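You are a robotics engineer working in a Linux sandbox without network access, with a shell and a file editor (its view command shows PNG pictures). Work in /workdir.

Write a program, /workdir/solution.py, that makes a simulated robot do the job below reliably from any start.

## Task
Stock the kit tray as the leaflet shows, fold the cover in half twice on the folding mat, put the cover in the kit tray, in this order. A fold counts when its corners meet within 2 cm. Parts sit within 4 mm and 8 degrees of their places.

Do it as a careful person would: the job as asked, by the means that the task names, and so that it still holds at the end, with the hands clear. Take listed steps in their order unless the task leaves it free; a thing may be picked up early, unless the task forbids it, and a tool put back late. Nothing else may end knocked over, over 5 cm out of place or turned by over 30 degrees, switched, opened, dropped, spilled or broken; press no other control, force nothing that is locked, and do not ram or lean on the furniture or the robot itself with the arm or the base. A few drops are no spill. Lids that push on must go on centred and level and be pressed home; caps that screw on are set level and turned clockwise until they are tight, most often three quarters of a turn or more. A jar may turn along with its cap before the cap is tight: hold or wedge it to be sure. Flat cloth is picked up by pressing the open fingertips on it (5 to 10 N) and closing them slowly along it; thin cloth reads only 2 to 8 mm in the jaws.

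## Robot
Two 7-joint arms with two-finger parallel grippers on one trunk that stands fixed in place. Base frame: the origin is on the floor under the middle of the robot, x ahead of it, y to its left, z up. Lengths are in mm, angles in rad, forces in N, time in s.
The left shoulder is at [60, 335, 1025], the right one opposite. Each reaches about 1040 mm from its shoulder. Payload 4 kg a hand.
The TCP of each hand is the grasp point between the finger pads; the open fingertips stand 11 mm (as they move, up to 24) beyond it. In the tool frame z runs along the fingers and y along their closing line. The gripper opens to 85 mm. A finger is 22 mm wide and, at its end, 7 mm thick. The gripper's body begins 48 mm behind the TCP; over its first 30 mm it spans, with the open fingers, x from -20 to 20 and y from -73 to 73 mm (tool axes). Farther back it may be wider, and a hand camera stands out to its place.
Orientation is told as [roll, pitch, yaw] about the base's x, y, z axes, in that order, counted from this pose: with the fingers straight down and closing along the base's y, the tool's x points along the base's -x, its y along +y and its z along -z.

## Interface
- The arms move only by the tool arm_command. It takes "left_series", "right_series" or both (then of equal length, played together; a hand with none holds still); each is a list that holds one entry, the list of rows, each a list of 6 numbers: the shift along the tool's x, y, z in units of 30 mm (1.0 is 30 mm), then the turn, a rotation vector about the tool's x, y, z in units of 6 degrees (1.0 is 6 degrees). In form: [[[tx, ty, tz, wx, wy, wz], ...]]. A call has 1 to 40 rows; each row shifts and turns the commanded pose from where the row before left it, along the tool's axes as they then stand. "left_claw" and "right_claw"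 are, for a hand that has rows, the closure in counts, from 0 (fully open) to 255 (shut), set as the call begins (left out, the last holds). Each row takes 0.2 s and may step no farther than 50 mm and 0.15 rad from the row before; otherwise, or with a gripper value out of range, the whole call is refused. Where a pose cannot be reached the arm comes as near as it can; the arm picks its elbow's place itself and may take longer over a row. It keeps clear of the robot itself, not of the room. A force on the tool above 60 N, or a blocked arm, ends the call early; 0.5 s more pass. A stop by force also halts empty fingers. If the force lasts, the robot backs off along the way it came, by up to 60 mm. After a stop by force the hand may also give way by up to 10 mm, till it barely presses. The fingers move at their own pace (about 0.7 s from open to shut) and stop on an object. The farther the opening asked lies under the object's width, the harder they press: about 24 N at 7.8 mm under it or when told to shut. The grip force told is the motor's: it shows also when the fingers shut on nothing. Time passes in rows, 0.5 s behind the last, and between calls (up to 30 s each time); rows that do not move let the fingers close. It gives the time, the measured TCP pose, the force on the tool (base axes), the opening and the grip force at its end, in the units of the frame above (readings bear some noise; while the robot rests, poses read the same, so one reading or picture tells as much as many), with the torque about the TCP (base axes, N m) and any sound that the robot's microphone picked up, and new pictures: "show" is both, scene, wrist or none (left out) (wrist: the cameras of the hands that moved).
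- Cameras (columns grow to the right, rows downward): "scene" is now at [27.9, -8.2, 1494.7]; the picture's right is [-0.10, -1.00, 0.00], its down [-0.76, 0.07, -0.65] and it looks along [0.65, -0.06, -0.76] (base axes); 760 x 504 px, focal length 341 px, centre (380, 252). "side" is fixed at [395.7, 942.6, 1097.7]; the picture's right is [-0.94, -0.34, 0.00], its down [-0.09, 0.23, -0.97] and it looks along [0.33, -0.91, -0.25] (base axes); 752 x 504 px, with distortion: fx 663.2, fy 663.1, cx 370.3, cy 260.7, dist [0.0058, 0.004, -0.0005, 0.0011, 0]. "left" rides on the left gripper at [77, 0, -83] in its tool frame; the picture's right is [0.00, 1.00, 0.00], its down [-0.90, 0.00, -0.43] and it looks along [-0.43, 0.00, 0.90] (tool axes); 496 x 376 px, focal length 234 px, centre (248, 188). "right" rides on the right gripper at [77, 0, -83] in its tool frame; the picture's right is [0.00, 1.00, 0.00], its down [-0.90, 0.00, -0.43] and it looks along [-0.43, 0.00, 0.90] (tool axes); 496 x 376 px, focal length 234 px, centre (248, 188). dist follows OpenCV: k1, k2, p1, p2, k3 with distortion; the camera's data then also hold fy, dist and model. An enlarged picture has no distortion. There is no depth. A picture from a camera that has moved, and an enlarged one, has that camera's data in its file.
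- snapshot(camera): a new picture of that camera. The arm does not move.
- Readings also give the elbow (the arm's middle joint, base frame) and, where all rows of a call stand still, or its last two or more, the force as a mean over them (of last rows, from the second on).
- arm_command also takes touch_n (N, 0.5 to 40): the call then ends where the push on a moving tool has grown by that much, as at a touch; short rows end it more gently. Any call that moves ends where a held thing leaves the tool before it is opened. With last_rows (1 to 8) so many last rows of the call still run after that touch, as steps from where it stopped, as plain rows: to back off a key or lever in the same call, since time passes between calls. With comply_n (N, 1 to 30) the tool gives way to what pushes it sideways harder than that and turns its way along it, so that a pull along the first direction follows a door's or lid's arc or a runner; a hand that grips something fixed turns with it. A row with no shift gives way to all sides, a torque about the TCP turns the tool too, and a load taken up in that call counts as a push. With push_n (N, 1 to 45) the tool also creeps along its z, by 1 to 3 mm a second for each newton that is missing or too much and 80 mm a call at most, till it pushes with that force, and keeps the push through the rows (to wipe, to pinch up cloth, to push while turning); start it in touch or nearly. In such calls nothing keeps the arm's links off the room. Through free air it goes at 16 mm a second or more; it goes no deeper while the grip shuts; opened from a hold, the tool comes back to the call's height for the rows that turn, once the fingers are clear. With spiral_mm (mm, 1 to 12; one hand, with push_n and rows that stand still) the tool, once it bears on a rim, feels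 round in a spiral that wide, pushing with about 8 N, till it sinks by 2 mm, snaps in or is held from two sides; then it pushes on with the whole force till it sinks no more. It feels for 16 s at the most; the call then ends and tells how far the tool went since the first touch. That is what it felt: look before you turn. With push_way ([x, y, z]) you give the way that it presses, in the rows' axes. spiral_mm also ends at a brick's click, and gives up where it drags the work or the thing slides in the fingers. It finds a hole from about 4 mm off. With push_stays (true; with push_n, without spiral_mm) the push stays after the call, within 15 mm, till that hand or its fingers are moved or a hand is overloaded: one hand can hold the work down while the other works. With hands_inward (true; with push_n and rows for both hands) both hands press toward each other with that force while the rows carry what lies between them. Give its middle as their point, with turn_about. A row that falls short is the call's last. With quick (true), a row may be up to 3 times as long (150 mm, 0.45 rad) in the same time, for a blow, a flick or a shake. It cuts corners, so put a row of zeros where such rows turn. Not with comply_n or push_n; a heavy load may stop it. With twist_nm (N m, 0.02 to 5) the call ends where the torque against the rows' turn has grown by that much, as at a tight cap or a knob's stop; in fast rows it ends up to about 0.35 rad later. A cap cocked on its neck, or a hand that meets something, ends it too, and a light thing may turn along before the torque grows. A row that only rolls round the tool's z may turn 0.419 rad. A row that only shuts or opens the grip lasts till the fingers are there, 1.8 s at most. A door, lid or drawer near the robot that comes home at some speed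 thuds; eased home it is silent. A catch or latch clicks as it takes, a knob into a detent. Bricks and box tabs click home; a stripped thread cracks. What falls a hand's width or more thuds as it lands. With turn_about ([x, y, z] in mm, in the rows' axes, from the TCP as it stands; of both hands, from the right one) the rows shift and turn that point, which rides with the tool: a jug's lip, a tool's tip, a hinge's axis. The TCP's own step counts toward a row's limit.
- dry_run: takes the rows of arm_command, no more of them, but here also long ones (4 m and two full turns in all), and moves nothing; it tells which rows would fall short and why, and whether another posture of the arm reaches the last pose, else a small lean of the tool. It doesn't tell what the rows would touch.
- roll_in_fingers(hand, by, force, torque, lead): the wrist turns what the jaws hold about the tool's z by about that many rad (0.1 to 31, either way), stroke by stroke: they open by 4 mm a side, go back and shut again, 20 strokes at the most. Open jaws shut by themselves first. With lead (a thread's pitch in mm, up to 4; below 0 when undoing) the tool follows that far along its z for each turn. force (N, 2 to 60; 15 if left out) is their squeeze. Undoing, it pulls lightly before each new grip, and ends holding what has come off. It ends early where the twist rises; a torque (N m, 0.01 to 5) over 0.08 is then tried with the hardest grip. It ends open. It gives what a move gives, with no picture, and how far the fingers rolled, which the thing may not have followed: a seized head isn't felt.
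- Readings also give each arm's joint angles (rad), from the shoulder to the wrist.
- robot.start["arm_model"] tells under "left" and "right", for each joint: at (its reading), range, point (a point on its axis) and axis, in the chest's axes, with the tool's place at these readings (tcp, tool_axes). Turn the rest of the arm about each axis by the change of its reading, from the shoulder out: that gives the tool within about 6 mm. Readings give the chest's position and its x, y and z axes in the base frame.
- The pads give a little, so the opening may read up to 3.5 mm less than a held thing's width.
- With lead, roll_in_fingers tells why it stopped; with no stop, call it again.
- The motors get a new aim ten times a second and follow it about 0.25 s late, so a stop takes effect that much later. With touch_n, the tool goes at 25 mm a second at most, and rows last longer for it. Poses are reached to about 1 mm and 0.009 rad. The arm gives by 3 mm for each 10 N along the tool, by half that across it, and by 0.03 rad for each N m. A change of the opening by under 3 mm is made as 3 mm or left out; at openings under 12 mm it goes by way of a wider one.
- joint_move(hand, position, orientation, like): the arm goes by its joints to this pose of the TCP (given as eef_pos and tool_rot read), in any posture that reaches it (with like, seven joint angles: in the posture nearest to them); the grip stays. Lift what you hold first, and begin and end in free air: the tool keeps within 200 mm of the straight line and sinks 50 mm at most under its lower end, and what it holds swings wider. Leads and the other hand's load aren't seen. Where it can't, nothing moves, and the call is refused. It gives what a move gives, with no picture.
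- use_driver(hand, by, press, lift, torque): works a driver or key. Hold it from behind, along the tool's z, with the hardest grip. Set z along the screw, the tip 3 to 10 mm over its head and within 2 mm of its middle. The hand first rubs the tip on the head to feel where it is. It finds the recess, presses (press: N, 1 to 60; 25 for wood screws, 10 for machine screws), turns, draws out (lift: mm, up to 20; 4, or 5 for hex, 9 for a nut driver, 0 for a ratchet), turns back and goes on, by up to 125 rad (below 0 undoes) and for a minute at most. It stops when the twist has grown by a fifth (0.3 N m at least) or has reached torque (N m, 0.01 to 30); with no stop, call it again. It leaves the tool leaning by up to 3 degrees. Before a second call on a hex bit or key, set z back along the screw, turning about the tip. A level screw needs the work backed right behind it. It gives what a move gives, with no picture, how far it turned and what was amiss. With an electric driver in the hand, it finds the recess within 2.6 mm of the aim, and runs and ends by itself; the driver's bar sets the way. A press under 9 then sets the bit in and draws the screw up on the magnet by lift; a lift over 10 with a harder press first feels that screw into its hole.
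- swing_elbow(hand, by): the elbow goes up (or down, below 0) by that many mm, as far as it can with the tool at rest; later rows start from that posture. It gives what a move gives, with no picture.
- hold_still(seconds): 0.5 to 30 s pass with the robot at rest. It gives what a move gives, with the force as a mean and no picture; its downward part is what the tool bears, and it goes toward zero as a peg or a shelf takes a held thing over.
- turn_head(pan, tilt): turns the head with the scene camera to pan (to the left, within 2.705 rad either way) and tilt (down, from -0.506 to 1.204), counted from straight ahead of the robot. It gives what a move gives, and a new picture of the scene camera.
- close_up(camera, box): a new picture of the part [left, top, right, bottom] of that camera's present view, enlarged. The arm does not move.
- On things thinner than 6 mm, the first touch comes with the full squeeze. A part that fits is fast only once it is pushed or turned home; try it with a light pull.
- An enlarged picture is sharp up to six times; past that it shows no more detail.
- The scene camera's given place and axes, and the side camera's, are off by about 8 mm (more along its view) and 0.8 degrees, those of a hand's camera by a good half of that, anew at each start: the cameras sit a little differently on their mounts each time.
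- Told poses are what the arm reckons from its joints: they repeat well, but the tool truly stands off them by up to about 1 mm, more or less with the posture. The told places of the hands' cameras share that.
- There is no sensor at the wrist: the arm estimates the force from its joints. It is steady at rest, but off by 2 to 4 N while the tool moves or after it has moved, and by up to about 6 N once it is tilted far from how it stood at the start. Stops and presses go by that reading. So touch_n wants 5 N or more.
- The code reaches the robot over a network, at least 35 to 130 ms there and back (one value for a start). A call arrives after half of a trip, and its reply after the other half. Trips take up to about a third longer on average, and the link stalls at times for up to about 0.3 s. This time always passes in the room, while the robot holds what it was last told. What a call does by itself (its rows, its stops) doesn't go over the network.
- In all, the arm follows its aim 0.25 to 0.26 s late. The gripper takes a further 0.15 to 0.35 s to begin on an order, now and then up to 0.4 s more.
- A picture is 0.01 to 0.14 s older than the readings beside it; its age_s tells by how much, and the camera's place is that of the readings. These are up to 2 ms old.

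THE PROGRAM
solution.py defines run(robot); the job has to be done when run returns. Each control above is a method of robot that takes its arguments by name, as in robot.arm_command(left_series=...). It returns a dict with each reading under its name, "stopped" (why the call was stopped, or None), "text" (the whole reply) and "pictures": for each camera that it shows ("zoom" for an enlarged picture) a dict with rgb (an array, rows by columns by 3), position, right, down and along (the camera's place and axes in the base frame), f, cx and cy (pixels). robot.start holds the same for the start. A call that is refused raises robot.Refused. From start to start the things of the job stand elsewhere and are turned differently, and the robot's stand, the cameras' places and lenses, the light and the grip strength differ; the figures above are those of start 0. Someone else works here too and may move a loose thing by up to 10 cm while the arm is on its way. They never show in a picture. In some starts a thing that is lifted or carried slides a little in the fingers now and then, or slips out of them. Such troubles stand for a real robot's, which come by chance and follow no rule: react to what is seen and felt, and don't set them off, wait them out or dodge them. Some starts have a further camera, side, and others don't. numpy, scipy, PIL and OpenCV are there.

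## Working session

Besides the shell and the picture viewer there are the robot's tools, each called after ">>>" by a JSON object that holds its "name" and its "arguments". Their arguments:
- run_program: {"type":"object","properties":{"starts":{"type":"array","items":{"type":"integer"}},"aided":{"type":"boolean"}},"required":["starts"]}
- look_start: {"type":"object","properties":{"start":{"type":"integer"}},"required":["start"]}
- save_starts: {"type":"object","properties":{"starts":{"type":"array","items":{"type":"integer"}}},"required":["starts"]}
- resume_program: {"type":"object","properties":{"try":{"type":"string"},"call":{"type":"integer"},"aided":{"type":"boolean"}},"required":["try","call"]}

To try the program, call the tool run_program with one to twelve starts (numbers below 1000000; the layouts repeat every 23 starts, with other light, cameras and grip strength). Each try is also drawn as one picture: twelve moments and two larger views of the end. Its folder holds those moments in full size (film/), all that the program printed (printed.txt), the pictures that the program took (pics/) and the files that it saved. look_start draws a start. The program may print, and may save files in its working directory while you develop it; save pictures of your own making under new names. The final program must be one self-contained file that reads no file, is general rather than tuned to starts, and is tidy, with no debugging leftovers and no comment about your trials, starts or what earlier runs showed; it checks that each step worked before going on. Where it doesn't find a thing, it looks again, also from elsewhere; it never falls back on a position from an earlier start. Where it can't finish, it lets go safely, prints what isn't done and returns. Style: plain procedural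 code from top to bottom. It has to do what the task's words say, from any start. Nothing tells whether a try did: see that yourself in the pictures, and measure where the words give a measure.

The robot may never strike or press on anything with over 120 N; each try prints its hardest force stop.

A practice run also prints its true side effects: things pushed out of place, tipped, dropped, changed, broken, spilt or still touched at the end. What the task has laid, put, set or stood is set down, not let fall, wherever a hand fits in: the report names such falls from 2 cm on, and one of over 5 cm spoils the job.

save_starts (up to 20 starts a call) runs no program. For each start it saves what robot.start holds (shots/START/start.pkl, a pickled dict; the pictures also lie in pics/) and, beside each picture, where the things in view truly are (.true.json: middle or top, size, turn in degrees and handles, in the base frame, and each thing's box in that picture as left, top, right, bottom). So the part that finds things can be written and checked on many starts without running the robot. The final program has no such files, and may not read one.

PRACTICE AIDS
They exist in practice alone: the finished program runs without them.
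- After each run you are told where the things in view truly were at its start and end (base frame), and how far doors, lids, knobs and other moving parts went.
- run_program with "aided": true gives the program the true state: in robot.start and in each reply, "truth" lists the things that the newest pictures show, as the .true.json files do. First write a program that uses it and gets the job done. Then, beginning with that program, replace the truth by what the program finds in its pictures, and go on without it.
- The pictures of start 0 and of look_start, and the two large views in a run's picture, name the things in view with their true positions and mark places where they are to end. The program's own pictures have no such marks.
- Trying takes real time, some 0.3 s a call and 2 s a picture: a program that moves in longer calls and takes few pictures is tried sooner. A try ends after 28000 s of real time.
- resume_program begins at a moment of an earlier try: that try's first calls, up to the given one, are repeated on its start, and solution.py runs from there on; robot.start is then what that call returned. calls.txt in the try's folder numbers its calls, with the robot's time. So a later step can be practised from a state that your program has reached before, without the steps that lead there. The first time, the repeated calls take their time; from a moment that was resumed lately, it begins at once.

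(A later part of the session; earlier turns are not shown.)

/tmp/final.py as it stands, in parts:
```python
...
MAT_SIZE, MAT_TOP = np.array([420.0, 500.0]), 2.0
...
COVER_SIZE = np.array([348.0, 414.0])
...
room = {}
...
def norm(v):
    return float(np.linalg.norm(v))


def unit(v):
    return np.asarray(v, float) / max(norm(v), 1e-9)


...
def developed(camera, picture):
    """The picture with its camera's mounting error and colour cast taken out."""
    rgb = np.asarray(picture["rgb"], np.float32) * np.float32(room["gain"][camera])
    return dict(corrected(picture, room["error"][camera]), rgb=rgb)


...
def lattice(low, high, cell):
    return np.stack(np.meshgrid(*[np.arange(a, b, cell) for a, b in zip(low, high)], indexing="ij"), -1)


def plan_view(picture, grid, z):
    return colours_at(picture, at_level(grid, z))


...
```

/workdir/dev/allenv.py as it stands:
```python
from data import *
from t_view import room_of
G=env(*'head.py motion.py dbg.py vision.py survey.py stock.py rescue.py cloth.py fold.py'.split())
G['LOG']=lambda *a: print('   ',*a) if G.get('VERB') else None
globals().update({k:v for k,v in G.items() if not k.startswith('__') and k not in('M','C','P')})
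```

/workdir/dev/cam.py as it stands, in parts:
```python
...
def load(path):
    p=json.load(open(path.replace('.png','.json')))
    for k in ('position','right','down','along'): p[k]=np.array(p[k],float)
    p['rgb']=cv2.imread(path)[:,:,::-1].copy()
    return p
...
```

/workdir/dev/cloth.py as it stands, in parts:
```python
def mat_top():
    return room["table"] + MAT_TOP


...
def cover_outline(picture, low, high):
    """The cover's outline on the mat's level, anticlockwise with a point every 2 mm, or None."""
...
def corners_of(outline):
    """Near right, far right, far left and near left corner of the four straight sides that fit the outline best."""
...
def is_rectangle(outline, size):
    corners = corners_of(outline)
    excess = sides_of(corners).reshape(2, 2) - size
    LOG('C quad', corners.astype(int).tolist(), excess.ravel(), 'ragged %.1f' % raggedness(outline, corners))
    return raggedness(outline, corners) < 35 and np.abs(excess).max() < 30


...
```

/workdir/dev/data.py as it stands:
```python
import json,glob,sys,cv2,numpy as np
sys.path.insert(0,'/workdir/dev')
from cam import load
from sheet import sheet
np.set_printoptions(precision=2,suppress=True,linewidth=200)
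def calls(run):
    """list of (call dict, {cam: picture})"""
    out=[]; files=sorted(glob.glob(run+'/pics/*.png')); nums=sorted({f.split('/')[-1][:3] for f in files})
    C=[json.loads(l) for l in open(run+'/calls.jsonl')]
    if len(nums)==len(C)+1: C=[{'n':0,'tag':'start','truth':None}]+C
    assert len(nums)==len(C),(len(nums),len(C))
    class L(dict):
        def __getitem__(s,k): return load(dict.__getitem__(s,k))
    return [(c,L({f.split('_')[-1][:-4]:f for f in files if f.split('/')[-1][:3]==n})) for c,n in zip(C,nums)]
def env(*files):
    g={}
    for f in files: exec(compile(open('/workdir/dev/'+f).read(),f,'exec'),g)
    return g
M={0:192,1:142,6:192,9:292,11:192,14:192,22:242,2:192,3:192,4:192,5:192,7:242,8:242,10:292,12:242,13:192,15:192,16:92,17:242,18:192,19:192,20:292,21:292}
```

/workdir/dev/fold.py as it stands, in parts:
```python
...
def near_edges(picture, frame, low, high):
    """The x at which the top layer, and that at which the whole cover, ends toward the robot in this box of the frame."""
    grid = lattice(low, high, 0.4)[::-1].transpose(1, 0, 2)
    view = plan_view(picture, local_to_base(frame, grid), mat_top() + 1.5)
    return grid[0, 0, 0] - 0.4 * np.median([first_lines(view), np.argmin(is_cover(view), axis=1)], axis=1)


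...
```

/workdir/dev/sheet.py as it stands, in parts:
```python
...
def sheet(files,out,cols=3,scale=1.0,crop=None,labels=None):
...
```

```bash
cd /workdir/dev; time python t_flat.py 050 051 052 053 > /dev/null; cat > t_shear.py <<'EOF'
from allenv import *
import pickle
D=pickle.load(open('/tmp/flat.pkl','rb'))
out=[];F=[];Ls=[]
for e in D:
    G['room'].clear(); G['room'].update(e['room']); room=G['room']
    pic=developed('scene',e['strip_pic']); s=e['strip']; idx=e['idx']
    face='acw' if (idx[1]-idx[0])%4==1 else 'cw '
    low, high = room["mat"][:2] - MAT_SIZE / 2 - 40, room["mat"][:2] + MAT_SIZE / 2 + 70
    o=cover_outline(pic,low,high); c=corners_of(o)
    if not is_rectangle(o,COVER_SIZE/(2,1)): continue
    r=[]
    for k,way in ((0,np.pi/2),(3,-np.pi/2)):
        rr=[]
        for dx in (25,45,65):
            side=unit(c[1 if k==0 else 2]-c[k])
            t,w=near_edges(pic,np.r_[c[k]+dx*side,way],(-20,-10),(25,10)); rr.append(t-w)
        r.append(rr)
    fl=cover_outline(developed('scene',e['scene']),low,high); fc=corners_of(fl)
    dg=norm(fc[0]-fc[2])-norm(fc[1]-fc[3])
    r=np.array(r)
    out.append((np.mean(r[0]-r[1]),'%s %-8s shear R%+3d L%+3d | R %s L %s | diff %+5.1f diag %+5.1f'%(face,e['run'],s[1,1]-s[0,1],s[2,1]-s[3,1],r[0].round(1),r[1].round(1),np.mean(r[0]-r[1]),dg)))
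for d,l in sorted(out): print(l)
EOF
python t_shear.py
```

```text
acw 051/107  shear R -8 L -2 | R [1.2 0.8 0.4] L [1.4 1.2 1.2] | diff  -0.5 diag  -9.0
cw  051/106  shear R +9 L +7 | R [1.6 1.2 1.2] L [2.  1.6 1.2] | diff  -0.3 diag  -3.4
acw 051/102  shear R -2 L -1 | R [2.  1.2 0.8] L [1.8 1.2 1.6] | diff  -0.2 diag  +4.7
cw  050/99   shear R+19 L+16 | R [2.  1.6 0.4] L [1.6 1.6 1.2] | diff  -0.1 diag  +1.8
cw  050/97   shear R+11 L +7 | R [2.  1.6 1.2] L [2.4 1.2 1.4] | diff  -0.1 diag  +4.0
cw  050/93   shear R -2 L+10 | R [1.2 1.2 1.6] L [1.6 1.2 1.2] | diff  +0.0 diag  -4.4
cw  051/106  shear R +7 L +1 | R [1.6 1.6 1.2] L [1.4 1.6 1.2] | diff  +0.1 diag  -1.2
cw  047/71   shear R +5 L +5 | R [2.  1.2 1.2] L [2.  1.2 0.8] | diff  +0.1 diag  -3.1
cw  050/95   shear R +3 L +6 | R [1.6 2.  1.6] L [1.6 1.6 1.6] | diff  +0.1 diag  +2.1
cw  052/115  shear R +5 L +3 | R [1.8 1.6 2. ] L [2.2 1.6 1.2] | diff  +0.1 diag  -0.2
cw  051/102  shear R+10 L +4 | R [2.  1.6 1.6] L [2.2 1.6 0.8] | diff  +0.2 diag  -3.1
cw  052/121  shear R+12 L +2 | R [2. 2. 2.] L [2.  1.6 1.6] | diff  +0.3 diag  +8.1
cw  051/108  shear R +2 L +4 | R [2.  1.6 1.6] L [1.6 1.2 1.6] | diff  +0.3 diag  -3.7
cw  051/107  shear R +4 L +6 | R [1.2 1.2 1.2] L [1.2 0.8 0.8] | diff  +0.3 diag  -1.1
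cw  047/69   shear R +5 L +4 | R [1.6 1.6 1.6] L [1.6 1.  1.2] | diff  +0.3 diag  +0.6
cw  050/98   shear R +1 L +1 | R [2. 2. 2.] L [2.  1.4 1.6] | diff  +0.3 diag  -2.0
cw  047/68   shear R +4 L +6 | R [1.6 1.6 1.6] L [1.6 0.8 1.2] | diff  +0.4 diag  -2.0
cw  051/104  shear R +1 L +3 | R [2.  1.2 2. ] L [1.6 1.  1.2] | diff  +0.5 diag  -4.1
cw  052/114  shear R+12 L +3 | R [2.  2.  1.8] L [2.  1.2 1.2] | diff  +0.5 diag  +7.7
acw 052/123  shear R -6 L +1 | R [2.8 2.  2. ] L [2.  1.6 1.6] | diff  +0.5 diag  +0.7
acw 050/62   shear R -5 L-12 | R [1.6 2.8 2. ] L [1.6 1.6 1.6] | diff  +0.5 diag  +8.1
cw  052/120  shear R+11 L+17 | R [1.6 1.8 1.6] L [2.  1.2 0.2] | diff  +0.5 diag  +9.1
acw 050/92   shear R -2 L -2 | R [2.  2.4 2. ] L [1.6 1.8 1.2] | diff  +0.6 diag  +4.1
cw  051/110  shear R +5 L +3 | R [2.  1.6 2. ] L [1.  1.2 1.6] | diff  +0.6 diag  +2.5
cw  051/105  shear R -4 L +3 | R [2.4 2.  1.6] L [1.6 1.2 1.2] | diff  +0.7 diag  +3.8
acw 047/64   shear R-12 L -3 | R [2.  1.2 3.6] L [1.4 1.6 1.6] | diff  +0.7 diag  +2.8
acw 052/118  shear R -6 L -4 | R [1.8 5.2 0.4] L [2.  1.6 1.6] | diff  +0.7 diag  -0.1
cw  052/119  shear R -1 L +5 | R [2.8 2.  2. ] L [2.4 0.8 1.2] | diff  +0.8 diag  -9.4
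cw  050/96   shear R +9 L +8 | R [1.6 1.2 1.6] L [1.2 0.4 0.4] | diff  +0.8 diag +15.1
acw 052/112  shear R -2 L +0 | R [2.8 2.8 2. ] L [2.  1.6 1.2] | diff  +0.9 diag  -1.5
acw 047/63   shear R -1 L-13 | R [4.4 1.6 2. ] L [2.  1.6 1.2] | diff  +1.1 diag  +1.4
acw 047/85   shear R -4 L +1 | R [4.  2.4 1.6] L [2.  1.6 1.2] | diff  +1.1 diag  +2.3
acw 047/70   shear R -3 L +5 | R [2.4 2.2 1.6] L [1.8 0.8 0.4] | diff  +1.1 diag  -5.4
acw 051/109  shear R -7 L +0 | R [5.6 0.8 2. ] L [1.8 1.2 1.6] | diff  +1.3 diag  -1.4
acw 051/103  shear R -2 L -4 | R [3.2 3.6 2.8] L [1.8 1.6 1.2] | diff  +1.7 diag  -5.4
cw  051/105  shear R +6 L +8 | R [5.  2.4 1.6] L [1.2 1.2 1.2] | diff  +1.8 diag +14.5
acw 051/105  shear R -7 L -8 | R [2.4 3.6 4. ] L [1.2 1.2 1.6] | diff  +2.0 diag  -3.2
acw 052/117  shear R -6 L -3 | R [7.2 2.4 2. ] L [1.6 1.6 1.6] | diff  +2.3 diag  -3.1
cw  051/107  shear R+10 L+10 | R [9.6 1.2 0.8] L [1.2 1.2 1.2] | diff  +2.7 diag  +4.6
acw 051/110  shear R-13 L -1 | R [4.4 4.6 5.6] L [2.  1.6 2. ] | diff  +3.0 diag  +7.4
cw  050/90   shear R +0 L -3 | R [4.4 4.8 4. ] L [2.  1.2 0.8] | diff  +3.1 diag  +7.6
acw 050/94   shear R-21 L-12 | R [9.2 4.4 0.4] L [1.6 1.4 1.2] | diff  +3.3 diag -10.8
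acw 050/62   shear R-13 L-24 | R [12.4  1.2  0.4] L [1.6 1.2 1.2] | diff  +3.3 diag  -7.6
acw 051/111  shear R -8 L -4 | R [10.   4.   2.6] L [1.6 1.6 1.2] | diff  +4.1 diag  -6.4
acw 050/79   shear R-11 L -4 | R [8.  6.2 6. ] L [1.6 1.6 1.6] | diff  +5.1 diag -12.7
acw 052/124  shear R-13 L +1 | R [11.4  7.6  1.6] L [2.  1.6 1.6] | diff  +5.1 diag  +5.7
acw 050/91   shear R -8 L -8 | R [8.  6.6 6.4] L [1.6 1.2 1.2] | diff  +5.7 diag  +1.5
acw 052/116  shear R-15 L -3 | R [12.6  4.8  4.8] L [2.  1.6 1.2] | diff  +5.8 diag -12.1
acw 052/113  shear R -7 L +0 | R [13.   7.6  2.4] L [2.  0.  0.4] | diff  +6.9 diag  +1.3
acw 047/66   shear R-25 L -5 | R [20.  8.  6.] L [1.8 1.2 1.6] | diff  +9.8 diag  -2.2
acw 051/108  shear R-13 L-17 | R [13.2 13.6 13.4] L [1.6 1.6 1.2] | diff +11.9 diag  -5.8Traceback (most recent call last):
  File "/workdir/dev/t_flat.py", line 9, in <module>
    L=open(d+'/log.txt').read().split('\n'); C={c['n']:(c,p) for c,p in calls(d)}; R=room_of(d)
                                                                        ~~~~~^^^
  File "/workdir/dev/data.py", line 11, in calls
    assert len(nums)==len(C),(len(nums),len(C))
           ^^^^^^^^^^^^^^^^^
AssertionError: (238, 267)

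real	0m3.099s
user	0m2.970s
sys	0m0.136s
```

```bash
cd /workdir/dev; cat > t_hang3.py <<'EOF'
import sys,glob,re,numpy as np
def pts(l): return np.array(eval(re.search(r'\[\[.*?\]\]',l).group(0)),float)
rows=[]
for pat in sys.argv[1:]:
  for d in sorted(glob.glob('/workdir/runs/%s*'%pat)):
    try: L=open(d+'/log.txt').read().split('\n')
    except OSError: continue
    e=None
    for i,l in enumerate(L):
        if l.startswith('C flat'):
            o=pts(l); c=o.mean(0)
            idx=[int(np.argmax((o-c)[:,:2]@w)) for w in ((-1,-1),(1,-1),(1,1),(-1,1))]
            e=dict(run=d[14:].replace('_start','/'),face='acw' if (idx[1]-idx[0])%4==1 else 'cw ',idx=idx,flat=o[idx],w=[]); rows.append(e); cur=o[idx]
        if e is None: continue
        if l.startswith('== spread'): e=None; continue
        if l.startswith('      cover'):
            cur=pts(l)[idx]
            if 'strip' not in e and 'hang1' not in e and cur[:,2].min()>750: e['hang1']=cur
            if 'clamp' in e and 'hang' not in e and cur[:,2].min()>744 and np.linalg.norm(cur[0]-cur[3])<200: e['hang']=cur
        if l.startswith('C strip'): e['strip']=pts(l)[idx]
        if 'strip' in e and 'clamp' not in e and 'right_claw=255' in l:
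            m=re.search(r'\|r (\[.*?\]).* w(\S+)',L[i]); e['clamp']=eval(m[1]); e['cpos']=pts(L[i+1])[idx] if L[i+1].startswith('      cover') else cur
        if 'clamp' in e and 'packet' not in e:
            m=re.search(r'\|r (\[.*?\]).* w(\S+)',l)
            if m: e['w'].append(float(m[2]))
        if l.startswith('C packet'): e['packet']=pts(l)[idx]
f=lambda v:'%+3d,%+3d'%tuple(v[:2])
out=[]
for e in rows:
    if 'packet' not in e or 'hang' not in e: continue
    s,h,p,c=e['strip'],e['hang'],e['packet'],e['cpos']; h1=e.get('hang1',s)
    y=e['clamp'][1]
    out.append('%s R%+3d L%+3d %-8s hang1 y%+3d%+3d strip y%+3d%+3d | clamp from mid N%+3d F%+3d w%s | hang2 R%+3d L%+3d'%(e['face'],p[1,1]-p[0,1],p[2,1]-p[3,1],e['run'],h1[1,1]-h1[0,1],h1[2,1]-h1[3,1],s[1,1]-s[0,1],s[2,1]-s[3,1],y-(c[0,1]+c[3,1])/2,y-(c[1,1]+c[2,1])/2,e['w'][1:5],h[0,2]-h[1,2],h[3,2]-h[2,2]))
print('\n'.join(sorted(out,key=lambda s:(s[:3],int(s[5:8])-int(s[10:13])))))
EOF
python t_hang3.py 047 050 051 052 053
```

```text
acw R +0 L+21 047/70   hang1 y-17 -9 strip y -3 +5 | clamp from mid N +1 F +0 w[2.4, 2.4, 2.4, 2.4] | hang2 R +7 L+12
acw R -2 L+11 047/63   hang1 y +1-13 strip y -1-13 | clamp from mid N +0 F +5 w[2.4, 2.4, 2.4, 2.4] | hang2 R+11 L -5
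acw R -2 L+10 051/102  hang1 y-14 -3 strip y -2 -1 | clamp from mid N +1 F +3 w[2.8, 2.8, 2.8, 2.8] | hang2 R+19 L +5
acw R +2 L +9 047/85   hang1 y -3 -3 strip y -4 +1 | clamp from mid N -3 F -2 w[2.4, 2.4, 2.4, 2.4] | hang2 R+19 L+10
acw R -5 L +1 050/92   hang1 y -1 +0 strip y -2 -2 | clamp from mid N -1 F +1 w[2.9, 2.9, 2.9, 2.9] | hang2 R +6 L +3
acw R +6 L+11 052/113  hang1 y-41 -3 strip y -7 +0 | clamp from mid N -6 F -4 w[2.3, 2.3, 2.3, 2.3] | hang2 R +6 L+13
acw R -4 L -3 050/62   hang1 y-15-10 strip y -5-12 | clamp from mid N -4 F +3 w[2.8, 2.8, 2.8, 2.8] | hang2 R+13 L -8
acw R +0 L +1 051/103  hang1 y -1-11 strip y -2 -4 | clamp from mid N -1 F +2 w[2.4, 2.4, 2.4, 2.4] | hang2 R+16 L -2
acw R +4 L +4 052/112  hang1 y -5 -6 strip y -2 +0 | clamp from mid N +0 F +0 w[2.4, 2.4, 2.4, 2.4] | hang2 R+13 L +9
acw R +0 L +0 053/131  hang1 y-12-10 strip y-11 -8 | clamp from mid N+12 F+21 w[11.9, 11.9, 4.1, 4.1] | hang2 R+20 L +3
acw R +3 L +2 051/111  hang1 y -5-16 strip y -8 -4 | clamp from mid N -5 F +1 w[10.4, 3.2, 3.2, 3.2] | hang2 R +5 L-10
acw R +0 L -1 052/117  hang1 y -6 -6 strip y -6 -3 | clamp from mid N -3 F +1 w[2.7, 2.7, 2.7, 2.7] | hang2 R+16 L +1
acw R -3 L -5 051/108  hang1 y-17-21 strip y-13-17 | clamp from mid N -9 F +5 w[11.2, 10.8, 3.5, 3.5] | hang2 R+20 L -9
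acw R +6 L +4 051/110  hang1 y-10 -5 strip y-13 -1 | clamp from mid N -6 F +0 w[2.4, 2.4, 2.4, 2.4] | hang2 R+22 L +0
acw R +2 L +0 052/123  hang1 y -6 +2 strip y -6 +1 | clamp from mid N +4 F +6 w[2.9, 2.9, 2.9, 2.9] | hang2 R+19 L+13
acw R +0 L -5 050/94   hang1 y-18-12 strip y-21-12 | clamp from mid N-10 F +4 w[2.8, 2.8, 2.8, 2.8] | hang2 R+27 L -2
acw R +2 L -3 052/118  hang1 y -5 -2 strip y -6 -4 | clamp from mid N +7 F+12 w[2.4, 2.4, 2.4, 2.4] | hang2 R+15 L +1
acw R+18 L+12 050/79   hang1 y-10 -6 strip y-11 -4 | clamp from mid N -3 F +3 w[2.3, 2.3, 2.3, 2.3] | hang2 R+21 L +3
acw R+16 L+10 052/124  hang1 y-15 -2 strip y-13 +1 | clamp from mid N -5 F +2 w[2.4, 2.4, 2.4, 2.4] | hang2 R+25 L +7
acw R +3 L -5 050/62   hang1 y-10-23 strip y-13-24 | clamp from mid N -7 F+13 w[2.8, 2.8, 2.8, 2.8] | hang2 R+16 L-10
acw R +9 L -2 053/125  hang1 y -9 -8 strip y -7 -1 | clamp from mid N+12 F+16 w[9.9, 9.9, 9.6, 9.6] | hang2 R +3 L+26
acw R+16 L +4 051/109  hang1 y-12 -1 strip y -7 +0 | clamp from mid N -4 F -1 w[2.3, 2.3, 2.3, 2.3] | hang2 R+20 L +4
acw R+15 L +2 047/64   hang1 y-11 -3 strip y-12 -3 | clamp from mid N -6 F +0 w[2.4, 2.4, 2.4, 2.4] | hang2 R+22 L +4
acw R+13 L +0 051/107  hang1 y-10 -3 strip y -8 -2 | clamp from mid N -3 F +1 w[2.4, 2.4, 2.4, 2.4] | hang2 R+18 L -1
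acw R+16 L +2 047/66   hang1 y-17 -5 strip y-25 -5 | clamp from mid N -8 F +6 w[2.3, 2.3, 2.3, 2.3] | hang2 R+31 L +0
acw R+17 L +3 051/105  hang1 y -6-14 strip y -7 -8 | clamp from mid N -3 F +5 w[2.4, 2.4, 2.4, 2.4] | hang2 R+17 L -2
acw R+17 L +1 050/91   hang1 y -4 -7 strip y -8 -8 | clamp from mid N -3 F +4 w[2.9, 2.9, 2.9, 2.9] | hang2 R+21 L -1
acw R+14 L -3 053/128  hang1 y -3-12 strip y -5-10 | clamp from mid N+13 F+20 w[2.4, 2.4, 2.4, 2.4] | hang2 R+12 L -4
acw R+15 L -3 053/125  hang1 y-12-10 strip y -8-12 | clamp from mid N+13 F+22 w[2.3, 2.3, 2.3, 2.3] | hang2 R+17 L -4
acw R+15 L -3 053/128  hang1 y -7-12 strip y -6 -8 | clamp from mid N+14 F+20 w[2.4, 2.4, 2.4, 2.4] | hang2 R+14 L -1
acw R+16 L -2 053/129  hang1 y -2 -7 strip y -7 -5 | clamp from mid N+13 F+19 w[2.4, 2.4, 2.4, 2.4] | hang2 R+18 L +4
acw R+19 L -1 052/116  hang1 y -8 -8 strip y-15 -3 | clamp from mid N +1 F+10 w[2.4, 2.4, 2.4, 2.4] | hang2 R+22 L +3
acw R+17 L -3 053/125  hang1 y-20-12 strip y-12 -7 | clamp from mid N+12 F+22 w[2.3, 2.3, 2.3, 2.3] | hang2 R+26 L +0
acw R+19 L -2 053/131  hang1 y -8 -8 strip y -5 -6 | clamp from mid N+14 F+20 w[2.4, 2.4, 2.4, 2.4] | hang2 R+16 L -3
acw R+18 L -3 053/136  hang1 y -3-16 strip y -7-10 | clamp from mid N+13 F+21 w[2.3, 2.3, 2.3, 2.3] | hang2 R+11 L -1
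acw R+19 L -3 053/136  hang1 y -4 -9 strip y -6 -7 | clamp from mid N+14 F+21 w[2.3, 2.3, 2.3, 2.3] | hang2 R+14 L +0
acw R+21 L -2 053/136  hang1 y -6-12 strip y -7 -6 | clamp from mid N+14 F+21 w[2.3, 2.3, 2.3, 2.3] | hang2 R+14 L -2
cw  R-24 L+36 050/99   hang1 y+20+20 strip y+19+16 | clamp from mid N +8 F-11 w[3.3, 3.3, 3.3, 3.3] | hang2 R-16 L+33
cw  R -6 L+26 050/96   hang1 y +1 +8 strip y +9 +8 | clamp from mid N +2 F -6 w[2.5, 2.5, 2.5, 2.5] | hang2 R -1 L+20
cw  R -4 L+27 051/106  hang1 y+10 +6 strip y +9 +7 | clamp from mid N +1 F -5 w[2.8, 2.8, 2.8, 2.8] | hang2 R -6 L+20
cw  R -2 L+27 050/95   hang1 y +1 +2 strip y +3 +6 | clamp from mid N +0 F -4 w[2.5, 2.5, 2.5, 2.5] | hang2 R +3 L+16
cw  R -8 L+21 051/107  hang1 y+23+17 strip y+10+10 | clamp from mid N +4 F -5 w[2.8, 2.8, 2.8, 2.8] | hang2 R -7 L+20
cw  R -9 L+19 047/71   hang1 y+10 +3 strip y +5 +5 | clamp from mid N +1 F -4 w[2.3, 2.3, 2.3, 2.3] | hang2 R +2 L+16
cw  R -2 L+24 051/107  hang1 y+12 +5 strip y +4 +6 | clamp from mid N +3 F -3 w[2.4, 2.4, 2.4, 2.4] | hang2 R -1 L+20
cw  R -4 L+22 051/110  hang1 y +6 +3 strip y +5 +3 | clamp from mid N -1 F -5 w[2.4, 2.4, 2.4, 2.4] | hang2 R +1 L+15
cw  R -2 L+23 047/69   hang1 y+22 +3 strip y +5 +4 | clamp from mid N +1 F -3 w[2.5, 2.5, 2.5, 2.5] | hang2 R -1 L+16
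cw  R -3 L+22 051/104  hang1 y +2 +2 strip y +1 +3 | clamp from mid N -1 F -3 w[2.4, 2.4, 2.4, 2.4] | hang2 R +4 L+15
cw  R -4 L+21 051/105  hang1 y +4 +9 strip y +6 +8 | clamp from mid N +0 F -7 w[3.6, 3.2, 3.2, 3.2] | hang2 R +2 L+20
cw  R -2 L+22 050/97   hang1 y +8+10 strip y+11 +7 | clamp from mid N +0 F -9 w[2.4, 2.4, 2.4, 2.4] | hang2 R -2 L+16
cw  R -2 L+22 051/108  hang1 y +9 +4 strip y +2 +4 | clamp from mid N +0 F -3 w[2.5, 2.5, 2.5, 2.5] | hang2 R -3 L+16
cw  R -1 L+22 051/102  hang1 y +7 +4 strip y+10 +4 | clamp from mid N +0 F -5 w[2.4, 2.4, 2.4, 2.4] | hang2 R -2 L+17
cw  R +1 L+23 050/93   hang1 y -2+15 strip y -2+10 | clamp from mid N +2 F -1 w[2.4, 2.4, 2.4, 2.4] | hang2 R +4 L+24
cw  R -2 L+19 047/68   hang1 y +4 +4 strip y +4 +6 | clamp from mid N +3 F -2 w[10.4, 10.4, 10.0, 10.0] | hang2 R+10 L+18
cw  R -1 L+19 053/130  hang1 y+26 +9 strip y +6+10 | clamp from mid N+21 F+12 w[2.3, 2.3, 2.3, 2.3] | hang2 R -4 L+25
cw  R -3 L+15 053/125  hang1 y+17+15 strip y+12 +8 | clamp from mid N+17 F +6 w[2.3, 2.3, 2.3, 2.3] | hang2 R -8 L+23
cw  R -3 L+15 053/130  hang1 y+17 +6 strip y+13 +3 | clamp from mid N+17 F +9 w[2.3, 2.3, 2.3, 2.3] | hang2 R -7 L+20
cw  R -1 L+16 051/106  hang1 y +9 +3 strip y +7 +1 | clamp from mid N +1 F -3 w[2.5, 2.5, 2.5, 2.5] | hang2 R +7 L +2
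cw  R +0 L+16 053/133  hang1 y +6+11 strip y +4 +9 | clamp from mid N+18 F+12 w[2.4, 2.4, 2.4, 2.4] | hang2 R +2 L+21
cw  R +1 L+15 052/120  hang1 y+24+19 strip y+11+17 | clamp from mid N+16 F +3 w[2.4, 2.4, 2.4, 2.4] | hang2 R -2 L+18
cw  R +0 L+14 053/134  hang1 y +1 +3 strip y +2 +2 | clamp from mid N+19 F+16 w[9.2, 9.2, 3.2, 3.2] | hang2 R -1 L+27
cw  R -4 L +9 052/114  hang1 y+12 +1 strip y+12 +3 | clamp from mid N +0 F -7 w[2.3, 2.3, 2.3, 2.3] | hang2 R -4 L+13
cw  R -2 L+11 053/125  hang1 y +3 +5 strip y +3 +3 | clamp from mid N+14 F+11 w[2.3, 2.3, 2.3, 2.3] | hang2 R +2 L+16
cw  R +4 L+17 053/127  hang1 y +2 +6 strip y +4 +5 | clamp from mid N+16 F+13 w[2.3, 2.3, 2.3, 2.3] | hang2 R +5 L+23
cw  R +0 L+13 053/135  hang1 y +4 +5 strip y +5 +5 | clamp from mid N+15 F+10 w[2.4, 2.4, 2.4, 2.4] | hang2 R +6 L+19
cw  R -3 L +9 050/98   hang1 y +2 +1 strip y +1 +1 | clamp from mid N -1 F -2 w[2.4, 2.7, 2.7, 2.7] | hang2 R +4 L+12
cw  R +1 L+13 051/105  hang1 y -4 +4 strip y -4 +3 | clamp from mid N -2 F -2 w[2.8, 2.8, 2.8, 2.8] | hang2 R +6 L +9
cw  R +2 L+12 052/119  hang1 y +4 +3 strip y -1 +5 | clamp from mid N+10 F +9 w[8.0, 8.0, 2.9, 2.9] | hang2 R -2 L +6
cw  R -4 L +6 052/121  hang1 y+12 +1 strip y+12 +2 | clamp from mid N -1 F -8 w[2.3, 2.3, 2.3, 2.3] | hang2 R -1 L+16
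cw  R -2 L +7 052/115  hang1 y+16 +6 strip y +5 +3 | clamp from mid N +1 F -2 w[2.4, 2.4, 2.4, 2.4] | hang2 R -2 L+17
cw  R -1 L +1 053/131  hang1 y+12 +0 strip y +4 +3 | clamp from mid N+18 F+14 w[2.4, 2.4, 2.4, 2.4] | hang2 R +2 L+15
cw  R -2 L -2 050/90   hang1 y +7 -2 strip y +0 -3 | clamp from mid N -5 F -4 w[10.9, 10.9, 10.9, 3.5] | hang2 R+15 L -1
```

```bash
cd /workdir/dev; cat > t_mesh.py <<'EOF'
from allenv import *
import pickle
D=pickle.load(open('/tmp/flat.pkl','rb'))
F=[];Ls=[]
for e in [D[i] for i in (5,12,20,27,33,40)]:
    G['room'].clear(); G['room'].update(e['room']); room=G['room']
    pic=developed('scene',e['scene']); idx=e['idx']; c=e['flat'][:,:2].mean(0)
    grid=lattice(c-(200,230),c+(200,230),0.8)
    v=plan_view(pic,grid,mat_top()+2)[::-1,::-1].astype(np.float32)
    g=np.log(v.sum(-1)+10); g=g-cv2.GaussianBlur(g,(0,0),25); g=cv2.GaussianBlur(g,(0,0),1.0)
    im=np.uint8(np.clip(128+g*1500,0,255)); F.append(cv2.cvtColor(im,cv2.COLOR_GRAY2BGR)); Ls.append(e['run']+(' acw' if (idx[1]-idx[0])%4==1 else ' cw'))
sheet(F,'/tmp/a.png',3,1.0,labels=Ls)
EOF
python t_mesh.py
```

```text
(no output)
```

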